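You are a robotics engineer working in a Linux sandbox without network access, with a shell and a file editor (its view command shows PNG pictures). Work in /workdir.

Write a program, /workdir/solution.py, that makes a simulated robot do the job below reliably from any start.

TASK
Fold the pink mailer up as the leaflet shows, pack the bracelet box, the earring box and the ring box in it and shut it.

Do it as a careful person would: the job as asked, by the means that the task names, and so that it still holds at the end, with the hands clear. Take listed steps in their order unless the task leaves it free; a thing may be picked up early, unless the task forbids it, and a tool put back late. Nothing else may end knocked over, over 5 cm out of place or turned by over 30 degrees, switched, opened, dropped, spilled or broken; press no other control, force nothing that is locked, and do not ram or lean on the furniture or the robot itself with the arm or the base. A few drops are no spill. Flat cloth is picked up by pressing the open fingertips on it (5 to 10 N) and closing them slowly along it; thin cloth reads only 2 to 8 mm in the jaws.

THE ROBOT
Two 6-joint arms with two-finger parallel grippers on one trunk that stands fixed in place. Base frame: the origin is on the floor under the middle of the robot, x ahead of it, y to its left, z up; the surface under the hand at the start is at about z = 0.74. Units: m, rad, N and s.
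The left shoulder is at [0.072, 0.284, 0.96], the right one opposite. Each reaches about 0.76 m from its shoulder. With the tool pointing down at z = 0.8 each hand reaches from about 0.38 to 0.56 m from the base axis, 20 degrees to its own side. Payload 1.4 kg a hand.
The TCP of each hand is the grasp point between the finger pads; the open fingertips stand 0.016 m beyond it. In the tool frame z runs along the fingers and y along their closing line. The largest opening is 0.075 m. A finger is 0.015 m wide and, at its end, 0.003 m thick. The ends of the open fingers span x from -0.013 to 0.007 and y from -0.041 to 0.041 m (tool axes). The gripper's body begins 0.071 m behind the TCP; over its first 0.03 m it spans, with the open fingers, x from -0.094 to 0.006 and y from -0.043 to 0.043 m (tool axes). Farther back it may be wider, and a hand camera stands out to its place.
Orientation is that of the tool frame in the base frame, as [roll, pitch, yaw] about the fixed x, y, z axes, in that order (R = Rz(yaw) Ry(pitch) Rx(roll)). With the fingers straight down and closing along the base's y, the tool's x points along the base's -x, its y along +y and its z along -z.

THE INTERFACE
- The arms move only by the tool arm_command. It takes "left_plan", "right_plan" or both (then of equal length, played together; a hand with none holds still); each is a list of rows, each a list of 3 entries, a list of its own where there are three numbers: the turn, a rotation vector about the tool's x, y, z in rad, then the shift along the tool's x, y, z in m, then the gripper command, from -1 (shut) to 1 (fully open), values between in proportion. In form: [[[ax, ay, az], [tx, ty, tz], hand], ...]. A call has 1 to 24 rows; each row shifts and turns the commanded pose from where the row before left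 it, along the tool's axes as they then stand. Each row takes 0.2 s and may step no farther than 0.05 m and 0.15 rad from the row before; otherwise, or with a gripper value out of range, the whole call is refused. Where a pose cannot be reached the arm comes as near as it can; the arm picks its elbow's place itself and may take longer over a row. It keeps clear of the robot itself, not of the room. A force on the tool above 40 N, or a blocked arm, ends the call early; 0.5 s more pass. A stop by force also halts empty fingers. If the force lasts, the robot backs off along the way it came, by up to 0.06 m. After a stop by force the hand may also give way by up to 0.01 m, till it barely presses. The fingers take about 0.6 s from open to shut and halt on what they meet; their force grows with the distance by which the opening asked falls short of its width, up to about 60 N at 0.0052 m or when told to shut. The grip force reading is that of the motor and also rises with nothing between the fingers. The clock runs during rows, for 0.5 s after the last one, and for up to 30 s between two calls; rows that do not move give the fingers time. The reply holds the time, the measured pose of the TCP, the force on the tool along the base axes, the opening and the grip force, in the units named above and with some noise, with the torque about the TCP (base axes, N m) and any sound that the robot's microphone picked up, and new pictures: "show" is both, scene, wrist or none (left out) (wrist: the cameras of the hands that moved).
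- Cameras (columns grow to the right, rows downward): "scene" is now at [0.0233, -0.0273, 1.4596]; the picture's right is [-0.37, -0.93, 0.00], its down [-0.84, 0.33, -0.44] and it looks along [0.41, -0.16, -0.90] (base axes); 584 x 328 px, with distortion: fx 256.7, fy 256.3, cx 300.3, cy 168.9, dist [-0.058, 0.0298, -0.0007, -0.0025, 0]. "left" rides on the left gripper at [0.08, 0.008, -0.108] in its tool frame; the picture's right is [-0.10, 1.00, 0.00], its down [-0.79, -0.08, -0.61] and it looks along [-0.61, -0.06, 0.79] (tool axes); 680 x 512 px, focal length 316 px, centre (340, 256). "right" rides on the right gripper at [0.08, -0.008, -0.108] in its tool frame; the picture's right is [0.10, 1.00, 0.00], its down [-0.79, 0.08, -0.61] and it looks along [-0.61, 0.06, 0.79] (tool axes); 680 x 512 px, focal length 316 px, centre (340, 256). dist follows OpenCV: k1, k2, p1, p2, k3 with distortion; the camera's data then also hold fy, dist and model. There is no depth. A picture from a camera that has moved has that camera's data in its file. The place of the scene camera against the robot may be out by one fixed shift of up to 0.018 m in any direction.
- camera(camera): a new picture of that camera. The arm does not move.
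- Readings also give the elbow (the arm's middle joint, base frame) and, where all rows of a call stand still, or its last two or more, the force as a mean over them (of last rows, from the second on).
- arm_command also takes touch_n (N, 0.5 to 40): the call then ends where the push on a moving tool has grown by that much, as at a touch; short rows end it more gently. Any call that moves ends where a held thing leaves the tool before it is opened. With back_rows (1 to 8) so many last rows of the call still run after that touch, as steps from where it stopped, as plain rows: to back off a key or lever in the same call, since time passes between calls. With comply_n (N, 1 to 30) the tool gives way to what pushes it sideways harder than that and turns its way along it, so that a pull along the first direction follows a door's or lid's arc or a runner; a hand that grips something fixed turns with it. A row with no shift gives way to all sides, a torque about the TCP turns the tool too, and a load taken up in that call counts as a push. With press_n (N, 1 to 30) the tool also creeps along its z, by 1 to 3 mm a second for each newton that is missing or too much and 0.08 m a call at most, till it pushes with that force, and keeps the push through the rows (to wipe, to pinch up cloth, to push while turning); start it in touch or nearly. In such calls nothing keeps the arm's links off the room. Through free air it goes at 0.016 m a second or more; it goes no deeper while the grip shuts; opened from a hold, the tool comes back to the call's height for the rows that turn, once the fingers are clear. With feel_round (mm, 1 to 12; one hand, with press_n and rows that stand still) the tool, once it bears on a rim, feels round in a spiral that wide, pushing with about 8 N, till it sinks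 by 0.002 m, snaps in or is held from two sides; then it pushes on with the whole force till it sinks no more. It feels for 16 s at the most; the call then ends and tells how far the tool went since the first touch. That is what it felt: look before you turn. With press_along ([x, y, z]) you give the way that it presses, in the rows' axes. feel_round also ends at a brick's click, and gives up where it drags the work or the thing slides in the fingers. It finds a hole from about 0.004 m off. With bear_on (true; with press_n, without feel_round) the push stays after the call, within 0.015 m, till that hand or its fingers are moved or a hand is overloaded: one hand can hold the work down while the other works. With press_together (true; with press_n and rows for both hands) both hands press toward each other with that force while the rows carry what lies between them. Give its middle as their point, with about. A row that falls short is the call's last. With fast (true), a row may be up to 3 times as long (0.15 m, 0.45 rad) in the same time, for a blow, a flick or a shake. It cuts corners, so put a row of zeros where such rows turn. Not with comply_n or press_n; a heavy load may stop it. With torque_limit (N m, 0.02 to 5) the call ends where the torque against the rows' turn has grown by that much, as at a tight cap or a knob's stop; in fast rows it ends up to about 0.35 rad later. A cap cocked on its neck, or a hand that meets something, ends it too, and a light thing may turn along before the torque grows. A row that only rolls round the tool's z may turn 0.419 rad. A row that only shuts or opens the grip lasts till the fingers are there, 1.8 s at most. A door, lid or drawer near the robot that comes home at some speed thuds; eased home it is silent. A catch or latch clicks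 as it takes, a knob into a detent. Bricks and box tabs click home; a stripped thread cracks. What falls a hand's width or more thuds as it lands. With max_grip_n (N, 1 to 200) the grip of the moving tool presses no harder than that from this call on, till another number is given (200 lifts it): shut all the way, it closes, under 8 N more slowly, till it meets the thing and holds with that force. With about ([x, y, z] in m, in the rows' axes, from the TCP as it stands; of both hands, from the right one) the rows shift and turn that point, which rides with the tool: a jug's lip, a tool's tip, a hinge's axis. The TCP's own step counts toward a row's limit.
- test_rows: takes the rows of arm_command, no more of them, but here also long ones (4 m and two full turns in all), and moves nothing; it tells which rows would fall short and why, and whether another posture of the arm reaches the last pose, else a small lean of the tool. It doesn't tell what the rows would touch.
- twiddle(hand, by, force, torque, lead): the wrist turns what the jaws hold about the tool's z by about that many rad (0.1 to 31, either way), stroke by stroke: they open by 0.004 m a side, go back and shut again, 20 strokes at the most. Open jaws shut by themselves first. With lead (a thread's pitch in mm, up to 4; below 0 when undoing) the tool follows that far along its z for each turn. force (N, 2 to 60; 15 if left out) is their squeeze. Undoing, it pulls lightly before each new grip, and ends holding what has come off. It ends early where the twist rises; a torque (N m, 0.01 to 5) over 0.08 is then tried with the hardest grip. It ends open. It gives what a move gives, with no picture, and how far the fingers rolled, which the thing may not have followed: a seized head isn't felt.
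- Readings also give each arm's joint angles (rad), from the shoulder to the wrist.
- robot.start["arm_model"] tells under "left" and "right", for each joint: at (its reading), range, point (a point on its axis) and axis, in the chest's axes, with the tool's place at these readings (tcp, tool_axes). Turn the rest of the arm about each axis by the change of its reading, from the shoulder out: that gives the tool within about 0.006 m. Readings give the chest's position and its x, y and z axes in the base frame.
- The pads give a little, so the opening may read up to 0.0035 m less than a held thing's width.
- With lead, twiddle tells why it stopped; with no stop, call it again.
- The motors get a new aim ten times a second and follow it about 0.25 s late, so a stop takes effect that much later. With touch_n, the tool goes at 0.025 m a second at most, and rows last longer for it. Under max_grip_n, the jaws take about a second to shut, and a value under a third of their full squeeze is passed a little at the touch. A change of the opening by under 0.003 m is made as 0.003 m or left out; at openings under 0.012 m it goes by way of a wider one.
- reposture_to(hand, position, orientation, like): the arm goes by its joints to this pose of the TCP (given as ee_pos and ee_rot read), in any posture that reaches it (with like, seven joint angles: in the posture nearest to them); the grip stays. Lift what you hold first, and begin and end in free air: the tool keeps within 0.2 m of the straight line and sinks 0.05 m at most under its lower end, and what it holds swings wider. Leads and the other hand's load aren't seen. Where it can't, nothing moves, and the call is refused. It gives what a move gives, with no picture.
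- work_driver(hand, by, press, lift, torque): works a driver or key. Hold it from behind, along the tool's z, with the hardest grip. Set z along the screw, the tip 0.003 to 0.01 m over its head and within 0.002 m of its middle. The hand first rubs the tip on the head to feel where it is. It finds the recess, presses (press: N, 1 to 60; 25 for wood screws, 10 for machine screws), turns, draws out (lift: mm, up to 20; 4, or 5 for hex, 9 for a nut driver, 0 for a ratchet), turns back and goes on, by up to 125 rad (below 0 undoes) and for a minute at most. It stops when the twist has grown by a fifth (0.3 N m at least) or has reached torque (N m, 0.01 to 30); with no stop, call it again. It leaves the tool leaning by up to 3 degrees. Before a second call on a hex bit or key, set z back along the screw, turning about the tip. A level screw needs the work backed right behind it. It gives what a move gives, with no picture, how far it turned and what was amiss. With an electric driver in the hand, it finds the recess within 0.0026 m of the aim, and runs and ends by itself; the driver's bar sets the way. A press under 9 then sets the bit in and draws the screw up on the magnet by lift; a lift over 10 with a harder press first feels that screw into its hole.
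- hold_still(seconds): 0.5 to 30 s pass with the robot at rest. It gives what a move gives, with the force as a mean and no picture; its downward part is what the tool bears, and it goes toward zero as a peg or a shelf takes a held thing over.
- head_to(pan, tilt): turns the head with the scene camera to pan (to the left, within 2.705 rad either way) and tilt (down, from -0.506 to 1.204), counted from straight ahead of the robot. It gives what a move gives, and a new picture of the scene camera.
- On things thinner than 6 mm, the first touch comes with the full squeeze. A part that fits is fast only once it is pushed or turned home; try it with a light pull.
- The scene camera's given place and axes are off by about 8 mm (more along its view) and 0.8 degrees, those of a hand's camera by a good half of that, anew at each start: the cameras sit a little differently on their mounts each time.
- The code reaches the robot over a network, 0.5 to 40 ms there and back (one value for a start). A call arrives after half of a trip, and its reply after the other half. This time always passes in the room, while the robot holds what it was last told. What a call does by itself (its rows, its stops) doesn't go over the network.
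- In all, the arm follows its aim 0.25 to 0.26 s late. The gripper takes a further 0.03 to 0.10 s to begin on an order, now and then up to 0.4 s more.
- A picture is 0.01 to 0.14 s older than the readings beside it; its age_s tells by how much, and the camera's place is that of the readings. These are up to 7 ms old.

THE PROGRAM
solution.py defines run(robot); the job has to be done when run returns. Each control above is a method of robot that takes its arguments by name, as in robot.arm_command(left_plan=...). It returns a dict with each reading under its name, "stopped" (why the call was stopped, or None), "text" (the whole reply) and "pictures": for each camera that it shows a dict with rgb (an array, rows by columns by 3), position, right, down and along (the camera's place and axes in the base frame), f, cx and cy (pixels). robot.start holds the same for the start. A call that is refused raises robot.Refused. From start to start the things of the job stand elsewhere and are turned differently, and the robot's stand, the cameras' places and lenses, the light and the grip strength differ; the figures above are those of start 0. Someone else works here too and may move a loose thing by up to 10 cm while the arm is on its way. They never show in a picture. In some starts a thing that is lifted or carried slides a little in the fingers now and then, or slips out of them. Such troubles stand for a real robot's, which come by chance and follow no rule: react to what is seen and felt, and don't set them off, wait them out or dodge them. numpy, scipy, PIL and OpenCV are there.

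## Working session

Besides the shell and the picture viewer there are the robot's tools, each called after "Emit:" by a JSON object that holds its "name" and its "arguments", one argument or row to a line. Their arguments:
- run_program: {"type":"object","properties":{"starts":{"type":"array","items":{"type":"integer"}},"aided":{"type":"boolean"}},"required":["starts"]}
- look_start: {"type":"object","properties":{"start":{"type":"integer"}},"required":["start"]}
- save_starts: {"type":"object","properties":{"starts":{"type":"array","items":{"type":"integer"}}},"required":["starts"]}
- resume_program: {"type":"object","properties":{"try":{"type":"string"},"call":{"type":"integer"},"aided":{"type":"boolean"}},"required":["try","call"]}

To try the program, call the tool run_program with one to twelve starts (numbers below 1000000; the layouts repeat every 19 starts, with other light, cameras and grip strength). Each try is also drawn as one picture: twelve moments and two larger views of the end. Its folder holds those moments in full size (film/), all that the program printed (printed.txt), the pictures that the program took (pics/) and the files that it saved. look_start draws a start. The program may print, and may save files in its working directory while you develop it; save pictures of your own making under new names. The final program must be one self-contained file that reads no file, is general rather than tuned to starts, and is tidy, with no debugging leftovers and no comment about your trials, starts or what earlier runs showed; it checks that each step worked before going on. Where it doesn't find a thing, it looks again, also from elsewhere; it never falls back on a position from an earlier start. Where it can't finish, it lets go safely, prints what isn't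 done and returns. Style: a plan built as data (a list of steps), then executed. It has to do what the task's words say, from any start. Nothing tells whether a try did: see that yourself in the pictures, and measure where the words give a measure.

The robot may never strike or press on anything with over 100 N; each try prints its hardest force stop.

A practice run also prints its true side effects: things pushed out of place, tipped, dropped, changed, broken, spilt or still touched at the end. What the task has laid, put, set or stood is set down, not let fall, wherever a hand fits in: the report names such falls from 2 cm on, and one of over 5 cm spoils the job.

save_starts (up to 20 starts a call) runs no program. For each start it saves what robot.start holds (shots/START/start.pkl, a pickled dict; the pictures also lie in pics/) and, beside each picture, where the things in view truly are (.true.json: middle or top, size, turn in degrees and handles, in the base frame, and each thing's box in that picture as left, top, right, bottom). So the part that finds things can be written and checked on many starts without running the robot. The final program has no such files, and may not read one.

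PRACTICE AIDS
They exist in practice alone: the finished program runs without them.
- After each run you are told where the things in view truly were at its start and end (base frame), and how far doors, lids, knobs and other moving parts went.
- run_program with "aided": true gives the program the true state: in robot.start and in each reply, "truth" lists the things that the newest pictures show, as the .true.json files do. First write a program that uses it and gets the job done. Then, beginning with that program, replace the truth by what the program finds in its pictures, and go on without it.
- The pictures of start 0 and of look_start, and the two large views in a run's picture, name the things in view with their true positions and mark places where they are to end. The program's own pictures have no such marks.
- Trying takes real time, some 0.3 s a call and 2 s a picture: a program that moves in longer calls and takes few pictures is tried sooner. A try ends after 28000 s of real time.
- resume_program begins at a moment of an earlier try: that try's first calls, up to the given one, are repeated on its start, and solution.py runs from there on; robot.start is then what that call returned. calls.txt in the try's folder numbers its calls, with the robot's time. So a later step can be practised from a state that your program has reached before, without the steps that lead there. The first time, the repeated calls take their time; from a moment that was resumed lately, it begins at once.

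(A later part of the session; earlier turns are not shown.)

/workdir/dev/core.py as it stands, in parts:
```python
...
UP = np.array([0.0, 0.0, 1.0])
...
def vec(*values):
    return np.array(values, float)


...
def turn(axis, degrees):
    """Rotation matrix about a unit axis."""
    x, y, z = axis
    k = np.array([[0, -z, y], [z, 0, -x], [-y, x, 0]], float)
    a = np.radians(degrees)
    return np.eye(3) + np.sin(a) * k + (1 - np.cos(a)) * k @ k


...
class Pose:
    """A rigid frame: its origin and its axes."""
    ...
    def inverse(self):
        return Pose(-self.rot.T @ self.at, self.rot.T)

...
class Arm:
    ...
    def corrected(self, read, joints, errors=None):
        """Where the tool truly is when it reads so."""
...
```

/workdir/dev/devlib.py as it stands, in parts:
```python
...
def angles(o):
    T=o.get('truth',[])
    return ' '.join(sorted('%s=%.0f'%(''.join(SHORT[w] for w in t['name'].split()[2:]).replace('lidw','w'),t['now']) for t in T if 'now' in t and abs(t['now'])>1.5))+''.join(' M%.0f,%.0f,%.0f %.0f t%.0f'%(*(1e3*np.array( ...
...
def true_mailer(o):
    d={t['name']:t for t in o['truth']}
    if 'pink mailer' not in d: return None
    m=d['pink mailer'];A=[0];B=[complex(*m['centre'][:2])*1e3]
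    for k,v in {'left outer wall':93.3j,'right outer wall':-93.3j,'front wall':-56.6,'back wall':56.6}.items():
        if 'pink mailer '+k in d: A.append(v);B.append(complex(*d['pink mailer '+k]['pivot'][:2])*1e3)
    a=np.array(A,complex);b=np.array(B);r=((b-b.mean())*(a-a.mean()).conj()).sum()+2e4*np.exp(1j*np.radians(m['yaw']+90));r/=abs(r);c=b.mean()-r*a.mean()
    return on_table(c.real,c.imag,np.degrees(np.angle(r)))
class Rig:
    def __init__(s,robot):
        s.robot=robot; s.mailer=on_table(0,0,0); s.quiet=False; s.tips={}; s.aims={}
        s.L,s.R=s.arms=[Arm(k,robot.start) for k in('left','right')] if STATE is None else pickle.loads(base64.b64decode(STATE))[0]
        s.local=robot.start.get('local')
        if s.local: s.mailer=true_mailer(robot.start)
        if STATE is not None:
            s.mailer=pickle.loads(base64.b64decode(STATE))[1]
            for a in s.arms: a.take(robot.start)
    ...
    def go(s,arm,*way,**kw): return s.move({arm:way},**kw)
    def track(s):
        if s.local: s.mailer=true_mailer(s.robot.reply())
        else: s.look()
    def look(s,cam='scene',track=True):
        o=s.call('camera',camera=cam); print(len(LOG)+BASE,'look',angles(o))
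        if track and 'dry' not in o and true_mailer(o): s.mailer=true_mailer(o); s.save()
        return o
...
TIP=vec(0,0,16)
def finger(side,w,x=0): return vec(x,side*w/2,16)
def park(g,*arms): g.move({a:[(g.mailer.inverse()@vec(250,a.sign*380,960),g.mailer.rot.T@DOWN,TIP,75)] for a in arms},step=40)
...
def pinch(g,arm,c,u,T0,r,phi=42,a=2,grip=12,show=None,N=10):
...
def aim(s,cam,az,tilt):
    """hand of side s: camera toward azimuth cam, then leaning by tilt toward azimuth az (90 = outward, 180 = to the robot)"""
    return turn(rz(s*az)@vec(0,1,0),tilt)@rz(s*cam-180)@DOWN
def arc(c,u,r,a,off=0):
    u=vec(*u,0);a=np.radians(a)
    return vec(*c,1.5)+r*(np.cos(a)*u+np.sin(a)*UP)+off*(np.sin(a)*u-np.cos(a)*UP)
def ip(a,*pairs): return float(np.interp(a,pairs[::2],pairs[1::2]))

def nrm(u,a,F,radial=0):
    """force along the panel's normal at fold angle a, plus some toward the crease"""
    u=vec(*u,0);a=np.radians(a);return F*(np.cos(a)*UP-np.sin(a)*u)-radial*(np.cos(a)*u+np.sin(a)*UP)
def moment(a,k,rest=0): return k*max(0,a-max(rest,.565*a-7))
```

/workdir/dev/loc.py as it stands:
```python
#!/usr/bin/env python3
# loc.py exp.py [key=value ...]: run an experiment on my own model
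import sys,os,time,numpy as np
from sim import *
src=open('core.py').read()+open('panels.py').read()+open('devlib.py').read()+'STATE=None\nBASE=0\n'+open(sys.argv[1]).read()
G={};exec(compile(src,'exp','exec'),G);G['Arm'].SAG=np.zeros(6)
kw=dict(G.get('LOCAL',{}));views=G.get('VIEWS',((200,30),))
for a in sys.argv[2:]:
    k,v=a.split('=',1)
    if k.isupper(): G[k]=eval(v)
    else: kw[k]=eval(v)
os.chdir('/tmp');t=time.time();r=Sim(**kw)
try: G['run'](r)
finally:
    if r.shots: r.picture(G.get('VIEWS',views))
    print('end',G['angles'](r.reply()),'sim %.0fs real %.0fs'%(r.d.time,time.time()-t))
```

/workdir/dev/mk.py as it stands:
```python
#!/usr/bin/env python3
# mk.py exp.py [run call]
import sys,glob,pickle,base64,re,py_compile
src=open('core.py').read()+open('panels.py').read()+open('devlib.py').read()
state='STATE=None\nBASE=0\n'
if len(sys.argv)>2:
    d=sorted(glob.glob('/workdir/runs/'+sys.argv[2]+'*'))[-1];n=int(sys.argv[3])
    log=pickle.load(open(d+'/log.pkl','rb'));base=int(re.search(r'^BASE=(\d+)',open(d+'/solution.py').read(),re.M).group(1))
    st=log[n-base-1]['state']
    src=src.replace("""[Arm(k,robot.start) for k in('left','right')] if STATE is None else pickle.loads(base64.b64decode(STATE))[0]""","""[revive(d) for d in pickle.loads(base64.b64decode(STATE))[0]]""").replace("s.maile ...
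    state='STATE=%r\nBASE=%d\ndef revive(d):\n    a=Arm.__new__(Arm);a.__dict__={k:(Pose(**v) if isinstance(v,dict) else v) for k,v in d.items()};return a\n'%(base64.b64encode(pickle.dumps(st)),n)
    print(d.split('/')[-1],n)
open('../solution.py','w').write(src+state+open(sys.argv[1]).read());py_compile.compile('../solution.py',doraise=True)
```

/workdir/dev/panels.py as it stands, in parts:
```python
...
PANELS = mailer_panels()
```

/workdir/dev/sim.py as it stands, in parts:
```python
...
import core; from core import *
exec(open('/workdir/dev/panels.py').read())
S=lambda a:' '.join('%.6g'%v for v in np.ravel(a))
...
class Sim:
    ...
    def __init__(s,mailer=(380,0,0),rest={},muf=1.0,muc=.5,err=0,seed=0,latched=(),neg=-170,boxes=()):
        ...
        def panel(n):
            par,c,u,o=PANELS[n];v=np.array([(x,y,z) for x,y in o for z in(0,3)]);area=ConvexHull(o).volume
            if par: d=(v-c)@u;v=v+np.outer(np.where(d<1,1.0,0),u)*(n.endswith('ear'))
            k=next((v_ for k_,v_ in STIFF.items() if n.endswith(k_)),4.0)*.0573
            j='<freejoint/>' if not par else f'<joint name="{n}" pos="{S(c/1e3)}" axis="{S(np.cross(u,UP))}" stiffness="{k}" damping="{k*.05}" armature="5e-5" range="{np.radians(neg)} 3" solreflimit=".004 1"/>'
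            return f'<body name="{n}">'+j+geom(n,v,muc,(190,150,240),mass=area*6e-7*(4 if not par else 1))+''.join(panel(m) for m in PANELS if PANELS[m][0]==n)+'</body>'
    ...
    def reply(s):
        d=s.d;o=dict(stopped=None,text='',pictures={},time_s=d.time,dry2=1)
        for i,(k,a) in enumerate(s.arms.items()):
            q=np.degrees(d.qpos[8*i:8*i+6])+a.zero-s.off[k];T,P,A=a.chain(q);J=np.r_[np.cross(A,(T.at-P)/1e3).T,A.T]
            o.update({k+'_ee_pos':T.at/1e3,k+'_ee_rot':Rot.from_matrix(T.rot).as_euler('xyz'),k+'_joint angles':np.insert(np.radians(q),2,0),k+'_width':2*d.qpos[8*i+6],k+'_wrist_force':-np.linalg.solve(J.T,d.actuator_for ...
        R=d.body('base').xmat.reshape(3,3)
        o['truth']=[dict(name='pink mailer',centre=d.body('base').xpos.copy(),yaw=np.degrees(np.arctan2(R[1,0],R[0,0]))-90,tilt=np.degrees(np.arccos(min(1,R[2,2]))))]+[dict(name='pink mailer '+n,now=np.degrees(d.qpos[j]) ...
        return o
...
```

```bash
cd /workdir/dev; cat > e14.py <<'E'
LOCAL=dict(mailer=(337,7,-9),rest={'back wall':24,'right lid wing':19});VIEWS=((235,35),)
HX,HY,HT,HA,TOP,N,W=-15,55,33,155,145,18,70
def run(robot):
    g=Rig(robot);L,R=g.arms;P,H=R,L;s=P.sign;U=(1,0)
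    h=lambda z,f=0:((HX,s*HY,z),aim(-s,90,HA,HT),TIP,0,(0,0,-f))
    if g.local: g.go(H,h(60),h(9),h(4),h(4,N))
    else: g.aims[H]=(g.mailer@Pose(vec(*h(4)[0])-h(4)[1]@TIP,h(4)[1]),vec(0,0,-N))
    def T(a,f=1): return (arc((56.6,s*70),U,ip(a,0,45,60,47,120,47),a,ip(a,0,0,30,3,90,6,150,3,180,0)),aim(s,180,ip(a,20,90,90,82,130,90),ip(a,15,60,35,72,120,72,170,45)),TIP,0,f*nrm(U,a,moment(a,6.5)/46,ip(a,50,0,100,3,130,6,170,2)))
    g.go(P,((170,s*150,30),aim(s,180,90,60),TIP,0),((104,s*152,25),aim(s,180,90,52),TIP,0),((104,s*148,10),aim(s,180,90,52),TIP,0))
    g.go(P,((104,s*120,10),*T(15)[1:4]),step=8,tag='in',show='both')
    g.go(P,((104,s*70,12),*T(15)[1:4],(0,-s,0)),step=8,tag='in',show='both')
    last=30
    for top in(50,80,100,120,130,140):
        g.go(P,*[T(a) for a in np.arange(last,top+1,10)],step=10,tag='to%d'%top,show='both');last=top+10
    d=-h(0)[1][:,2]
    g.go(H,h(4),(h(0)[0]+40*d,None,TIP,0),((HX-50,-s*90,100),aim(-s,90,130,30),TIP,0),((-60,-s*220,120),None,TIP,0),tag='leave',show='both')
    for a in(150,160,170,180): g.go(P,T(a),step=10,tag='press%d'%a,show='both')
    g.go(P,*[T(a,ip(a,100,0,170,.9)) for a in np.arange(170,69,-10)],step=10,tag='back',show='both')
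    g.go(P,((90,s*200,70),None,TIP,0),tag='off',show='both')
E
./loc.py e14.py | cut -c1-230 | grep -e KEEP -e miss -e '!' -e end; ./mk.py e14.py 025 43
```

```text
end Rw=19 b=61 M278,40,740 -22 t0 sim 29s real 10s
025_start13 43
```

Emit:
{"name": "resume_program", "arguments": {
  "try": "025_start13",
  "call": 43,
  "aided": true
}}

```text
start 13: the program ran to its end; ended at 124 s after 16 calls; force stops 2, the hardest at 40 N; side effects: none; picture: runs/026_start13/film.png
truly, at the start (base frame, m): pink mailer middle [0.421, 0.005, 0.741], turned -97.0 degrees; bracelet box middle [0.419, -0.299, 0.749], turned 132.0 degrees; pink mailer inside top [0.425, 0.005, 0.743], turned -97.0 degrees; earring box middle [0.318, -0.262, 0.749], turned -94.0 degrees; ring box middle [0.395, 0.36, 0.75], turned -80.0 degrees; pink mailer left front ear middle [0.35, 0.129, 0.741], turned to -0.0 degrees (shut 90.0, open 0.0); pink mailer right wall top middle [0.403, -0.152, 0.741], turned to 0.0 degrees (shut 90.0, open 0.0); pink mailer right inner wall middle [0.399, -0.185, 0.741], turned to 0.0 degrees (shut 90.0, open 0.0); pink mailer right outer wall middle [0.407, -0.118, 0.741], turned to -0.0 degrees (shut 90.0, open 0.0); pink mailer right front ear middle [0.323, -0.099, 0.741], turned to -0.0 degrees (shut 90.0, open 0.0); pink mailer front wall middle [0.335, 0.015, 0.741], turned to 0.0 degrees (shut 90.0, open 0.0); pink mailer left outer wall middle [0.436, 0.128, 0.741], turned to -0.0 degrees (shut 90.0, open 0.0); pink mailer left wall top middle [0.44, 0.162, 0.741], turned to 0.0 degrees (shut 90.0, open 0.0); pink mailer right back ear middle [0.493, -0.119, 0.741], turned to 0.0 degrees (shut 90.0, open 0.0); pink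 mailer left inner wall middle [0.444, 0.195, 0.741], turned to 0.0 degrees (shut 90.0, open 0.0); pink mailer left back ear middle [0.52, 0.109, 0.741], turned to 0.0 degrees (shut 90.0, open 0.0)
truly, at the end (base frame, m): pink mailer middle [0.283, 0.031, 0.741], turned -114.0 degrees; bracelet box middle [0.419, -0.299, 0.749], turned 132.0 degrees; pink mailer inside top [0.287, 0.03, 0.743], turned -114.0 degrees; earring box middle [0.318, -0.262, 0.749], turned -94.0 degrees; pink mailer right lid wing middle [0.328, -0.102, 0.852], turned to 16.0 degrees (shut 90.0, open 0.0); pink mailer left inner wall middle [0.36, 0.206, 0.742], turned to 0.0 degrees (shut 90.0, open 0.0); pink mailer left wall top middle [0.347, 0.176, 0.742], turned to -0.0 degrees (shut 90.0, open 0.0); pink mailer right back ear middle [0.296, -0.1, 0.769], turned to 2.9 degrees (shut 90.0, open 0.0); pink mailer left outer wall middle [0.333, 0.145, 0.742], turned to 0.0 degrees (shut 90.0, open 0.0); pink mailer left front ear middle [0.251, 0.171, 0.742], turned to 0.0 degrees (shut 90.0, open 0.0); pink mailer left lid wing middle [0.417, 0.086, 0.849], turned to 0.1 degrees (shut 90.0, open 0.0); pink mailer left back ear middle [0.391, 0.109, 0.769], turned to -0.0 degrees (shut 90.0, open 0.0); pink mailer lid middle [0.375, -0.009, 0.849], turned to -2.3 degrees (shut 90.0, open 0.0); pink mailer right inner wall middle [0.205, -0.143, 0.742], turned to -0.0 degrees (shut 90.0, open 0.0); pink mailer right wall top middle [0.219, -0.113, 0.742], turned to 0.5 degrees (shut 90.0, open 0.0); pink mailer right outer wall middle [0.233, -0.082, 0.742], turned to 0.0 degrees (shut 90.0, open 0.0)
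truly, parts that move: pink mailer left front ear turns from 90 (shut) to 0 (open) degrees: -0 at the start, -0 to -0 on the way, 0 at the end; pink mailer right wall top turns from 90 (shut) to 0 (open) degrees: 0 at the start, 0 to 0.5 on the way, 0.5 at the end; pink mailer right inner wall turns from 90 (shut) to 0 (open) degrees: 0 at the start, 0 to 0 on the way, -0 at the end; pink mailer right outer wall turns from 90 (shut) to 0 (open) degrees: -0 at the start, -0 to 0.1 on the way, 0 at the end; pink mailer right front ear turns from 90 (shut) to 0 (open) degrees: -0 at the start, -0 to 0.7 on the way, 0.7 at the end; pink mailer front wall turns from 90 (shut) to 0 (open) degrees: 0 at the start, 0 to 0.3 on the way, 0.2 at the end; pink mailer left outer wall turns from 90 (shut) to 0 (open) degrees: -0 at the start, -0 to 0.1 on the way, 0 at the end; pink mailer left wall top turns from 90 (shut) to 0 (open) degrees: 0 at the start, 0 to 0 on the way, -0 at the end
44  r(104,-148,10) e(0,0,0) F(-5,1,4) w0   
45 in r(108,-123,7) e(4,-3,-3) F(1,-3,2) w0 Rbe=3 Rw=19 b=22 M337,7,741 -9 t0  
46 in r(117,-95,8) e(13,-25,-4) F(-1,1,0) w0 Rbe=3 Rw=19 b=24 M336,8,741 -10 t0 stopped in row 6 (left hand): the force on the tool passed its limit at 40 N (the readings are from after the stop); the commanded 
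47 to50 r(89,-69,39) e(0,1,4) F(5,-1,-2) w0 Rbe=16 Rw=19 b=58 M331,14,741 -6 t0  
48 to80 r(59,-70,43) e(-11,0,-4) F(4,1,-5) w0 Rbe=3 Rw=19 b=96 M331,14,741 -6 t0  
49 to100 r(38,-71,42) e(-16,-1,-7) F(5,0,-4) w0 Rw=19 b=123 M331,14,741 -6 t0  
50 to120 r(30,-72,38) e(-7,-2,-7) F(7,-2,2) w0 Rw=13 b=132 lid=-11 tuck=-2 M331,14,741 -6 t0  
51 to130 r(27,-73,35) e(-3,-3,-5) F(6,0,2) w0 Rw=11 b=133 lid=-13 tuck=-2 M331,14,741 -6 t0  
52 to140 r(26,-72,33) e(3,-2,-1) F(8,-2,8) w0 Rw=11 b=134 lid=-14 M331,14,741 -6 t0  
53 leave l(-48,208,125) e(12,-12,5) F(-3,-3,-1) w0 Rbe=2 Rw=14 b=72 lid=-2 M288,24,741 -21 t0  
54 press150 r(2,-83,9) e(-15,-13,-18) F(2,1,-3) w0 Rbe=3 Rw=14 b=71 lid=-2 M285,26,741 -22 t0  
55 press160 r(0,-86,2) e(-14,-16,-17) F(2,0,-3) w0 Rbe=3 Rw=14 b=71 lid=-2 M284,27,741 -23 t0  
56 press170 r(-2,-86,0) e(-12,-16,-11) F(1,-8,9) w0 Rbe=3 Rw=16 b=70 lid=-2 M284,30,741 -23 t0  
57 press180 r(-3,-84,1) e(-13,-14,-1) F(1,-1,4) w0 Rbe=3 Rw=16 b=69 lid=-2 M283,30,741 -24 t0 stopped in row 1 (right hand): the force on the tool passed its limit at 40 N (the readings are from after the stop); the commande 
58 back r(78,-70,43) e(1,0,-1) F(1,0,2) w0 Rbe=3 Rw=16 b=69 lid=-2 M283,31,741 -24 t0  
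59 off r(90,-200,71) e(0,0,1) F(-3,4,3) w0 Rbe=3 Rw=16 lid=-2 M283,31,741 -24 t0
```

```bash
cd /workdir/dev; cat > e15.py <<'E'
def run(robot):
    g=Rig(robot);L,R=g.arms;P,H=R,L;s=P.sign;U=(1,0);g.look()
    T=lambda a,F:(arc((56.6,s*74),U,48,a,3),aim(s,180,90,ip(a,130,62,170,45)),TIP,0,F)
    g.go(P,T(138,(-3,0,-14)),tag='hard',show='both')
    g.go(P,T(142,(-3,0,-20)),tag='harder',show='both')
    h=g.mailer.inverse()@(H.corrected(H.told,H.joints)@TIP)
    g.go(H,(h+(-10,10,25),None,TIP,0),(h+(-60,60,50),aim(-s,90,130,30),TIP,0),((-60,-s*220,120),None,TIP,0),tag='leave',show='both')
    for a in(150,160,175): g.go(P,T(a,(0,0,-18)),step=10,tag='press%d'%a,show='both')
    g.go(P,T(130,(0,0,0)),T(100,(0,0,0)),T(70,(0,0,0)),((90,s*200,70),None,TIP,0),tag='off',show='both')
E
./mk.py e15.py 026 52
```

```text
026_start13 52
```

Emit:
{"name": "resume_program", "arguments": {
  "try": "026_start13",
  "call": 52,
  "aided": true
}}

```text
start 13: the program crashed; ended at 114 s after 4 calls; force stops 1, the hardest at 40 N; side effects: order box right back ear is still touched; picture: runs/027_start13/film.png
truly, at the start (base frame, m): pink mailer middle [0.421, 0.005, 0.741], turned -97.0 degrees; bracelet box middle [0.419, -0.299, 0.749], turned 132.0 degrees; pink mailer inside top [0.425, 0.005, 0.743], turned -97.0 degrees; earring box middle [0.318, -0.262, 0.749], turned -94.0 degrees; ring box middle [0.395, 0.36, 0.75], turned -80.0 degrees; pink mailer left front ear middle [0.35, 0.129, 0.741], turned to -0.0 degrees (shut 90.0, open 0.0); pink mailer right wall top middle [0.403, -0.152, 0.741], turned to 0.0 degrees (shut 90.0, open 0.0); pink mailer right inner wall middle [0.399, -0.185, 0.741], turned to 0.0 degrees (shut 90.0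, open 0.0); pink mailer right outer wall middle [0.407, -0.118, 0.741], turned to -0.0 degrees (shut 90.0, open 0.0); pink mailer right front ear middle [0.323, -0.099, 0.741], turned to -0.0 degrees (shut 90.0, open 0.0); pink mailer front wall middle [0.335, 0.015, 0.741], turned to 0.0 degrees (shut 90.0, open 0.0); pink mailer left outer wall middle [0.436, 0.128, 0.741], turned to -0.0 degrees (shut 90.0, open 0.0); pink mailer left wall top middle [0.44, 0.162, 0.741], turned to 0.0 degrees (shut 90.0, open 0.0); pink mailer right back ear middle [0.493, -0.119, 0.741], turned to 0.0 degrees (shut 90.0, open 0.0); pink mailer left inner wall middle [0.444, 0.195, 0.741], turned to 0.0 degrees (shut 90.0, open 0.0); pink mailer left back ear middle [0.52, 0.109, 0.741], turned to 0.0 degrees (shut 90.0, open 0.0)
truly, at the end (base frame, m): pink mailer middle [0.292, 0.028, 0.741], turned -113.0 degrees; pink mailer inside top [0.296, 0.027, 0.743], turned -113.0 degrees; earring box middle [0.318, -0.262, 0.749], turned -94.0 degrees; ring box middle [0.395, 0.36, 0.75], turned -80.0 degrees; pink mailer right back ear middle [0.305, -0.102, 0.77], turned to 0.7 degrees (shut 90.0, open 0.0); pink mailer right outer wall middle [0.243, -0.086, 0.742], turned to 0.1 degrees (shut 90.0, open 0.0); pink mailer front wall middle [0.212, 0.062, 0.742], turned to 0.2 degrees (shut 90.0, open 0.0); pink mailer back wall middle [0.351, 0.003, 0.771], turned to 75.6 degrees (shut 90.0, open 0.0); pink mailer right wall top middle [0.23, -0.117, 0.742], turned to 0.4 degrees (shut 90.0, open 0.0); pink mailer right lid wing middle [0.33, -0.101, 0.854], turned to 12.1 degrees (shut 90.0, open 0.0); pink mailer right inner wall middle [0.217, -0.147, 0.742], turned to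 -0.0 degrees (shut 90.0, open 0.0); pink mailer right front ear middle [0.168, -0.044, 0.742], turned to 0.1 degrees (shut 90.0, open 0.0); pink mailer lid middle [0.375, -0.007, 0.852], turned to -5.9 degrees (shut 90.0, open 0.0); pink mailer left outer wall middle [0.341, 0.142, 0.742], turned to 0.0 degrees (shut 90.0, open 0.0); pink mailer left front ear middle [0.258, 0.168, 0.742], turned to 0.1 degrees (shut 90.0, open 0.0); pink mailer left back ear middle [0.396, 0.109, 0.77], turned to -0.4 degrees (shut 90.0, open 0.0)
truly, parts that move: pink mailer left front ear turns from 90 (shut) to 0 (open) degrees: -0 at the start, -0 to 0.1 on the way, 0.1 at the end; pink mailer right wall top turns from 90 (shut) to 0 (open) degrees: 0 at the start, 0 to 0.5 on the way, 0.4 at the end; pink mailer right inner wall turns from 90 (shut) to 0 (open) degrees: 0 at the start, 0 to 0 on the way, -0 at the end; pink mailer right outer wall turns from 90 (shut) to 0 (open) degrees: -0 at the start, -0 to 0.1 on the way, 0.1 at the end; pink mailer right front ear turns from 90 (shut) to 0 (open) degrees: -0 at the start, -0 to 0.1 on the way, 0.1 at the end; pink mailer front wall turns from 90 (shut) to 0 (open) degrees: 0 at the start, 0 to 0.3 on the way, 0.2 at the end; pink mailer left outer wall turns from 90 (shut) to 0 (open) degrees: -0 at the start, -0 to -0 on the way, 0 at the end; pink mailer left wall top turns from 90 (shut) to 0 (open) degrees: 0 at the start, 0 to 0 on the way, 0 at the end
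53 look Rw=11 b=134 lid=-14 M331,14,741 -6 t0
54 hard r(27,-77,31) e(4,-3,-5) F(8,-5,11) w0 Rw=11 b=135 lid=-15 M331,14,741 -6 t0  
55 harder r(25,-77,28) e(4,-3,-6) F(11,-4,18) w0 Rbe=-4 Rw=12 b=138 lid=-21 M331,14,741 -6 t0  
56 leave l(-58,-13,24) e(2,-233,-96) F(1,-3,0) w0 Rw=12 b=76 lid=-6 M292,28,741 -23 t0 left hand out of reach, approached as far as the arm can: row 3 (row 3: the arm would meet the robot's body; short by 0.011 m and  
Traceback (most recent call last):
  File "solution.py", line 493, in run
    g.go(H,(h+(-10,10,25),None,TIP,0),(h+(-60,60,50),aim(-s,90,130,30),TIP,0),((-60,-s*220,120),None,TIP,0),tag='leave',show='both')
    ~~~~^^^^^^^^^^^^^^^^^^^^^^^^^^^^^^^^^^^^^^^^^^^^^^^^^^^^^^^^^^^^^^^^^^^^^^^^^^^^^^^^^^^^^^^^^^^^^^^^^^^^^^^^^^^^^^^^^^^^^^^^^^^^
  File "solution.py", line 408, in go
    def go(s,arm,*way,**kw): return s.move({arm:way},**kw)
                                    ~~~~~~^^^^^^^^^^^^^^^^
  File "solution.py", line 405, in move
    if 'out of reach' in ex and not s.local: raise Trouble('short')
                                             ^^^^^^^^^^^^^^^^^^^^^^
<run_path>.Trouble: short
```

```bash
cd /workdir/dev; python3 - <<'E'
s=open('sim.py').read()
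s=s.replace("if par: d=(v-c)@u;v=v+np.outer(np.where(d<1,1.0,0),u)*(n.endswith('ear'))","if n.endswith('ear'): v[:,0]=np.sign(v[:,0])*np.maximum(abs(v[:,0]),60.2)")
open('sim.py','w').write(s)
open('panels.py','a').write('''

def unfold(angles):
    """Each panel's pose in the mailer's frame, for these crease angles."""
    poses = {}
    for name, (parent, crease, way, _) in PANELS.items():
        rot = turn(np.cross(way, UP), angles.get(name, 0.0))
        poses[name] = poses[parent] @ Pose(crease - rot @ crease, rot) if parent else Pose((0, 0, 0), np.eye(3))
    return poses
''')
s=open('devlib.py').read()
s=s.replace("""        if s.local: s.mailer=true_mailer(s.robot.reply())
        else: s.look()""","""        o=s.robot.reply() if s.local else s.look()
        if true_mailer(o): s.mailer=true_mailer(o)
        s.angle.update({t['name'][12:]:t['now'] for t in o['truth'] if 'now' in t})""").replace("s.aims={}","s.aims={}; s.angle={}")
s+='''
def against(name,angles,point,rot,force=(0,0,0),opening=0,finger_side=0):
    """a fingertip against the outer face of a panel, at a point of the flat blank"""
    P=unfold(angles)[name];n=rot.T@P.rot[:,2]
    tip=finger(finger_side,opening+3) if finger_side else TIP
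    return (P@(*point,-6*abs(n[0])-(1.5 if finger_side else 3)*abs(n[1])),rot,tip,opening,P.rot@np.array(force,float))
def hold(g,H,x,y,T,N=18):
    up=-T[:,2];p=vec(x,y,4);g.held=(H,p,T,N)
    return [(p+90*up,T,TIP,0),(p+5*UP,T,TIP,0),(p+2*UP,T,TIP,0),(p,T,TIP,0,(0,0,-N))]
def unhold(g):
    H,p,T,N=g.held;return [(p+3*UP,T,TIP,0),(p-40*T[:,2],T,TIP,0)]
'''
open('devlib.py','w').write(s)
E
cat > folds.py <<'E'
SHOW='both'
def sweep(g,P,T,stops,by=10,tag='to',step=10):
    last=stops[0]
    for top in stops[1:]:
        n=max(1,round(abs(top-last)/by));g.go(P,*[T(a) for a in np.linspace(last,top,n+1)[1:]],step=step,tag='%s%d'%(tag,top),show=SHOW);last=top
def back_lift(g,P,H):
    s=P.sign;W=P.side+' lid wing'
    g.go(H,*hold(g,H,-25,s*45,aim(-s,90,150,28)),step=20,tag='hold')
    S=aim(s,180,90,54)
    g.go(P,((180,s*160,70),S,TIP,0),((180,s*145,5),S,TIP,0))
    g.go(P,((178,s*100,5),S,TIP,0,(0,-s,0)),step=6,tag='under',show=SHOW)
    T=lambda a,f=1:against('lid',{'back wall':a},(174,s*ip(a,5,95,20,88)),aim(s,180,90,ip(a,5,56,15,75)),(0,0,f*(.6+moment(a,6.5)/118)))
    sweep(g,P,T,(0,20,80),7,'lift');sweep(g,P,lambda a:T(a,0),(80,28),15,'down',20)
    g.go(P,(T(28)[0]+(0,s*80,0),None,TIP,0),tag='out')
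def back_fold(g,P,H):
    s=P.sign;a0=g.angle['back wall']
    def T(a,f=1): return against('back wall',{'back wall':a},(56.6+ip(a,a0,34,a0+25,46),s*70),aim(s,180,ip(a,30,90,90,84,130,90),ip(a,20,60,45,70)),(-f*ip(a,60,0,100,2),0,f*moment(a,6.5,a0)/46))
    p=T(a0)[0]+(3,0,-5);S=T(a0)[1]
    g.go(P,(p+(0,s*90,35),S,TIP,0),(p+(0,s*82,0),S,TIP,0));g.go(P,(p,S,TIP,0,(0,-s,0)),step=8,tag='in',show=SHOW)
    sweep(g,P,T,(a0,70,100,134));sweep(g,P,lambda a:T(a,0),(134,60),15,'back',20)
    g.go(P,(T(60)[0]+(0,s*100,15),None,TIP,0),tag='out')
def front_pinch(g,P):
    pinch(g,P,(-56.6,P.sign*45),(-1,0),aim(P.sign,90,90,18),60.2,show=SHOW)
def front_fold(g,P,H):
    s=P.sign;a0=g.angle['front wall']
    g.go(H,*hold(g,H,25,s*15,aim(-s,90,90,33)),step=20,tag='hold')
    def T(a,f=1): return against('front wall',{'front wall':a},(-56.6-ip(a,15,54,50,47),s*50),aim(s,90,ip(a,20,160,100,135),ip(a,20,30,60,40,130,32)),(f*ip(a,15,3,50,2),0,f*moment(a,6.5,a0)/48))
    S=T(15)[1];p=vec(-128,s*50,3)
    g.go(P,(p+(0,0,70),S,TIP,0),(p,S,TIP,0));g.go(P,(p+(14,0,0),S,TIP,0,(3,0,0)),step=4,tag='in',show=SHOW)
    sweep(g,P,T,(a0,45,90,134));sweep(g,P,lambda a:T(a,0),(134,55),15,'back',20)
    g.go(P,(T(55)[0]+(-25,s*20,60),None,TIP,0),tag='out')
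def ear_fold(g,P,H,end):
    s=P.sign;e=1 if end=='back' else -1;wall=end+' wall';ear='%s %s ear'%(P.side,end);w0=g.angle[wall];b0=g.angle.get(ear,0)
    def T(b,f=1):
        F=f*moment(b,2.0,b0)/38;w=w0+F*np.cos(np.radians(b))*ip(b,60,30,120,14)/6.5
        R=aim(s,180,ip(b,60,90,160,150),ip(b,30,54,160,36)) if e>0 else aim(s,180,ip(b,60,90,160,70),ip(b,30,54,160,28))
        return against(ear,{wall:w,ear:b},(e*(56.6+ip(b,0,16,160,12)),s*(89.8+38)),R,(0,0,F))
    p,S=T(b0-18)[:2]
    g.go(P,(p+(0,s*50,50),S,TIP,0),(p+(0,s*25,0),S,TIP,0),(p,S,TIP,0),tag='at',show=SHOW)
    sweep(g,P,T,(b0-18,45,90,135,172),12);sweep(g,P,lambda b:T(b,0),(172,75),20,'back',20)
    g.go(P,(T(75)[0]+(0,s*50,70),None,TIP,0),tag='out',show=SHOW)
E
cat > l3.py <<'E'
LOCAL=dict(mailer=(330,0,-10),rest={'right lid wing':15});VIEWS=((235,35),)
def run(robot):
    g=Rig(robot);L,R=g.arms;g.track()
    back_lift(g,R,L);g.track();back_fold(g,R,L);g.go(L,*unhold(g))
E
cat > l4.py <<'E'
LOCAL=dict(mailer=(395,0,0),rest={'right lid wing':18,'back wall':69,'lid':-2});VIEWS=((235,35),)
def run(robot):
    g=Rig(robot);L,R=g.arms;g.track()
    front_pinch(g,R);park(g,R);g.track();front_fold(g,R,L)
E
sed -i "s/open('devlib.py').read()/open('devlib.py').read()+open('folds.py').read()/" loc.py mk.py
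./loc.py l3.py | cut -c1-220; ./loc.py l4.py | cut -c1-220
```

```text
2 hold l(-27,-44,6) e(-2,1,2) F(-4,4,24) w-0 Rw=15 M330,-0,740 -10 t0  Lbody~KEEP:5 Lm0~base:23
3  r(180,-146,5) e(0,-1,0) F(-1,-1,0) w-0 Rw=15 M330,-0,740 -10 t0  Lbody~KEEP:3 Lm0~base:24
4 under r(181,-104,4) e(3,-4,-1) F(5,-3,-2) w-0 Rw=33 M330,1,740 -9 t0  Lbody~KEEP:3 Lm0~base:25 Rp0~rlw:2 Rp1~rlw:3
5 lift20 r(172,-92,35) e(3,-4,-1) F(5,-3,-4) w-0 Rw=27 b=13 lid=6 M329,2,740 -9 t0  Lbody~KEEP:3 Lm0~base:24 Rp0~rlw:3 Rp1~rlw:3
6 lift80 r(84,-91,112) e(0,-3,-4) F(5,-4,-4) w-0 Rw=26 b=67 lid=22 M329,2,740 -9 t0  Lbody~KEEP:3 Lm0~base:25 Rp0~rlw:3 Rp1~rlw:0
7 down28 r(163,-87,50) e(-1,1,0) F(-4,1,2) w-0 Rw=18 b=28 lid=4 M329,2,740 -8 t0  Lbody~KEEP:3 Lm0~base:25 Rp0~rlw:4 Rp1~rlw:2 Rp2~rlw:4
8 out r(164,-169,51) e(0,-1,0) F(-4,3,2) w-0 Rw=16 b=27 lid=4 M329,2,740 -8 t0  Lbody~KEEP:3 Lm0~base:25
9  r(92,-153,6) e(-1,-1,0) F(-2,-1,2) w-0 Rw=16 b=27 lid=4 M329,2,740 -9 t0  Lbody~KEEP:3 Lm0~base:25
10 in r(101,-76,7) e(8,-6,1) F(1,-7,3) w-0 Rbe=42 Rw=22 b=28 lid=3 M329,3,740 -7 t0  Lbody~KEEP:3 Lm0~base:25 Rbody~rlw:3 Rp1~rbe:5 Rp2~rbe:4
11 to70 r(78,-73,32) e(-1,-3,-10) F(7,-1,-8) w-0 Rbe=17 Rw=16 b=67 f=2 lid=5 M329,4,742 -7 t2  Lbody~KEEP:3 Lm0~base:27 Rbody~rlw:3 Rp1~bw:2 Rp1~rbe:6 Rp2~rbe:2
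12 to100 r(63,-76,31) e(6,-6,-17) F(11,-3,-7) w-0 Rbe=17 Rw=16 b=88 lid=6 M327,3,740 -8 t0  Lbody~KEEP:3 Lm0~base:27 Rm0~bw:3 Rm1~bw:3 Rp0~bw:4 Rp1~bw:7 Rp1~rbe:4
13 to134 r(58,-77,32) e(28,-7,-8) F(13,-5,6) w-0 Rbe=17 Rw=16 b=98 lid=6 M326,3,740 -8 t0  Lbody~KEEP:3 Lm0~base:26 Rm0~bw:10 Rm0~rbe:3 Rm1~bw:5 Rp0~bw:1 Rp1~bw:3 rbe~row:4
14 back60 r(88,-72,35) e(1,-2,-2) F(-2,-1,2) w-0 Rbe=17 Rw=22 b=60 lid=8 M326,3,740 -8 t0  Lbody~KEEP:3 Lm0~base:30 Rbody~rlw:1 Rm0~bw:9 Rm0~rbe:3 Rm1~bw:2 Rp1~bw:7 Rp1~rbe:3 rbe~row:3
15 out r(87,-171,53) e(0,-1,1) F(-4,2,2) w-0 Rbe=17 Rw=16 b=45 lid=4 M326,3,740 -9 t0  Lbody~KEEP:3 Lm0~base:27 Rbody~rlw:0 Rp0~rbe:5 Rp1~rbe:4
16  l(-40,-37,39) e(1,-1,0) F(2,-2,-2) w-0 Rbe=17 Rw=16 b=45 lid=4 M326,3,740 -9 t0  Lm0~base:26
end Rbe=17 Rw=16 b=45 lid=4 M326,3,740 -9 t0 sim 33s real 10s
1 above r(-55,-46,8) e(-1,-1,0) F(-2,-3,2) w69 Rw=18 b=67 lid=-3 M395,0,740 0 t0  
2 press r(-55,-45,5) e(0,0,3) F(-2,-3,17) w69 Rw=18 b=67 lid=-3 M395,-0,740 -0 t0  Rm0~base:15 Rp0~table:11
3 shut r(-54,-45,5) e(1,0,3) F(-2,-2,17) w61 Rw=18 b=67 lid=-3 M394,-0,740 -0 t0  Rm0~base:20 Rp0~fw:15 Rp0~table:3
4 roll r(-56,-45,5) e(2,0,3) F(-6,-3,14) w55 Rw=18 b=67 f=44 lid=-3 M394,-0,740 -0 t0  Rm0~base:17 Rm0~fw:17 Rp0~fw:16
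5 off r(-58,-63,57) e(0,0,0) F(3,2,-1) w75 Rw=18 b=67 f=17 lid=-3 M396,-0,740 0 t0  Rm0~fw:16
6  r(-145,-380,220) e(0,0,0) F(-4,2,-1) w75 Rw=18 b=67 f=17 lid=-3 M396,-0,740 0 t0  
8 hold l(24,-14,6) e(-1,1,2) F(-5,3,23) w-0 Rw=18 b=67 f=17 lid=-3 M396,-0,740 -0 t0  Lm0~base:10 Lp0~base:13
9  r(-128,-50,4) e(0,0,1) F(0,-1,3) w-0 Rw=18 b=67 f=17 lid=-3 M396,0,740 -0 t0  Lm0~base:11 Lp0~base:15 Rbody~KEEP:9 Rwrist2~KEEP:38
10 in r(-114,-49,5) e(0,1,2) F(-6,-3,4) w-0 Rw=18 b=67 f=16 lid=-3 M396,0,740 -0 t0  Lm0~base:12 Lp0~base:15 Rbody~KEEP:4 Rm0~fw:3 Rwrist2~KEEP:34
11 to45 r(-94,-48,33) e(0,2,1) F(-5,3,0) w-0 Rw=18 b=67 f=49 lid=-3 M396,0,740 -0 t0  Lm0~base:11 Lp0~base:14 Rm0~fw:6 Rwrist2~KEEP:3
12 to90 r(-64,-51,46) e(-3,-1,-3) F(-7,0,0) w-0 Rw=18 b=67 f=78 lid=-3 M400,-2,740 2 t0  Lbody~Rm1!:8 Lm0~base:14 Lp0~base:14 Rm0~fw:6
13 to134 r(-29,-50,40) e(-2,0,2) F(-13,-5,15) w-0 Rw=18 b=67 f=123 lid=-3 M401,-2,740 3 t0  Lbody~Rbody:19 Lbody~Rm1!:14 Lbody~Rm2!:24 Lm0~base:34 Lp0~base:8 Rm0~fw:10
14 back55 r(-87,-49,38) e(0,1,1) F(0,-1,3) w-0 Rw=18 b=67 f=63 lid=-3 M401,-2,740 3 t0  Lbody~Rbody:7 Lbody~Rm1!:20 Lm0~base:17 Lp0~base:7 Rm0~fw:9
15 out r(-111,-69,97) e(1,1,0) F(3,3,-2) w-0 Rw=18 b=67 f=63 lid=-3 M401,-2,740 3 t0  Lm0~base:17 Lp0~base:5
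end Rw=18 b=67 f=63 lid=-3 M401,-2,740 3 t0 sim 35s real 7s
```

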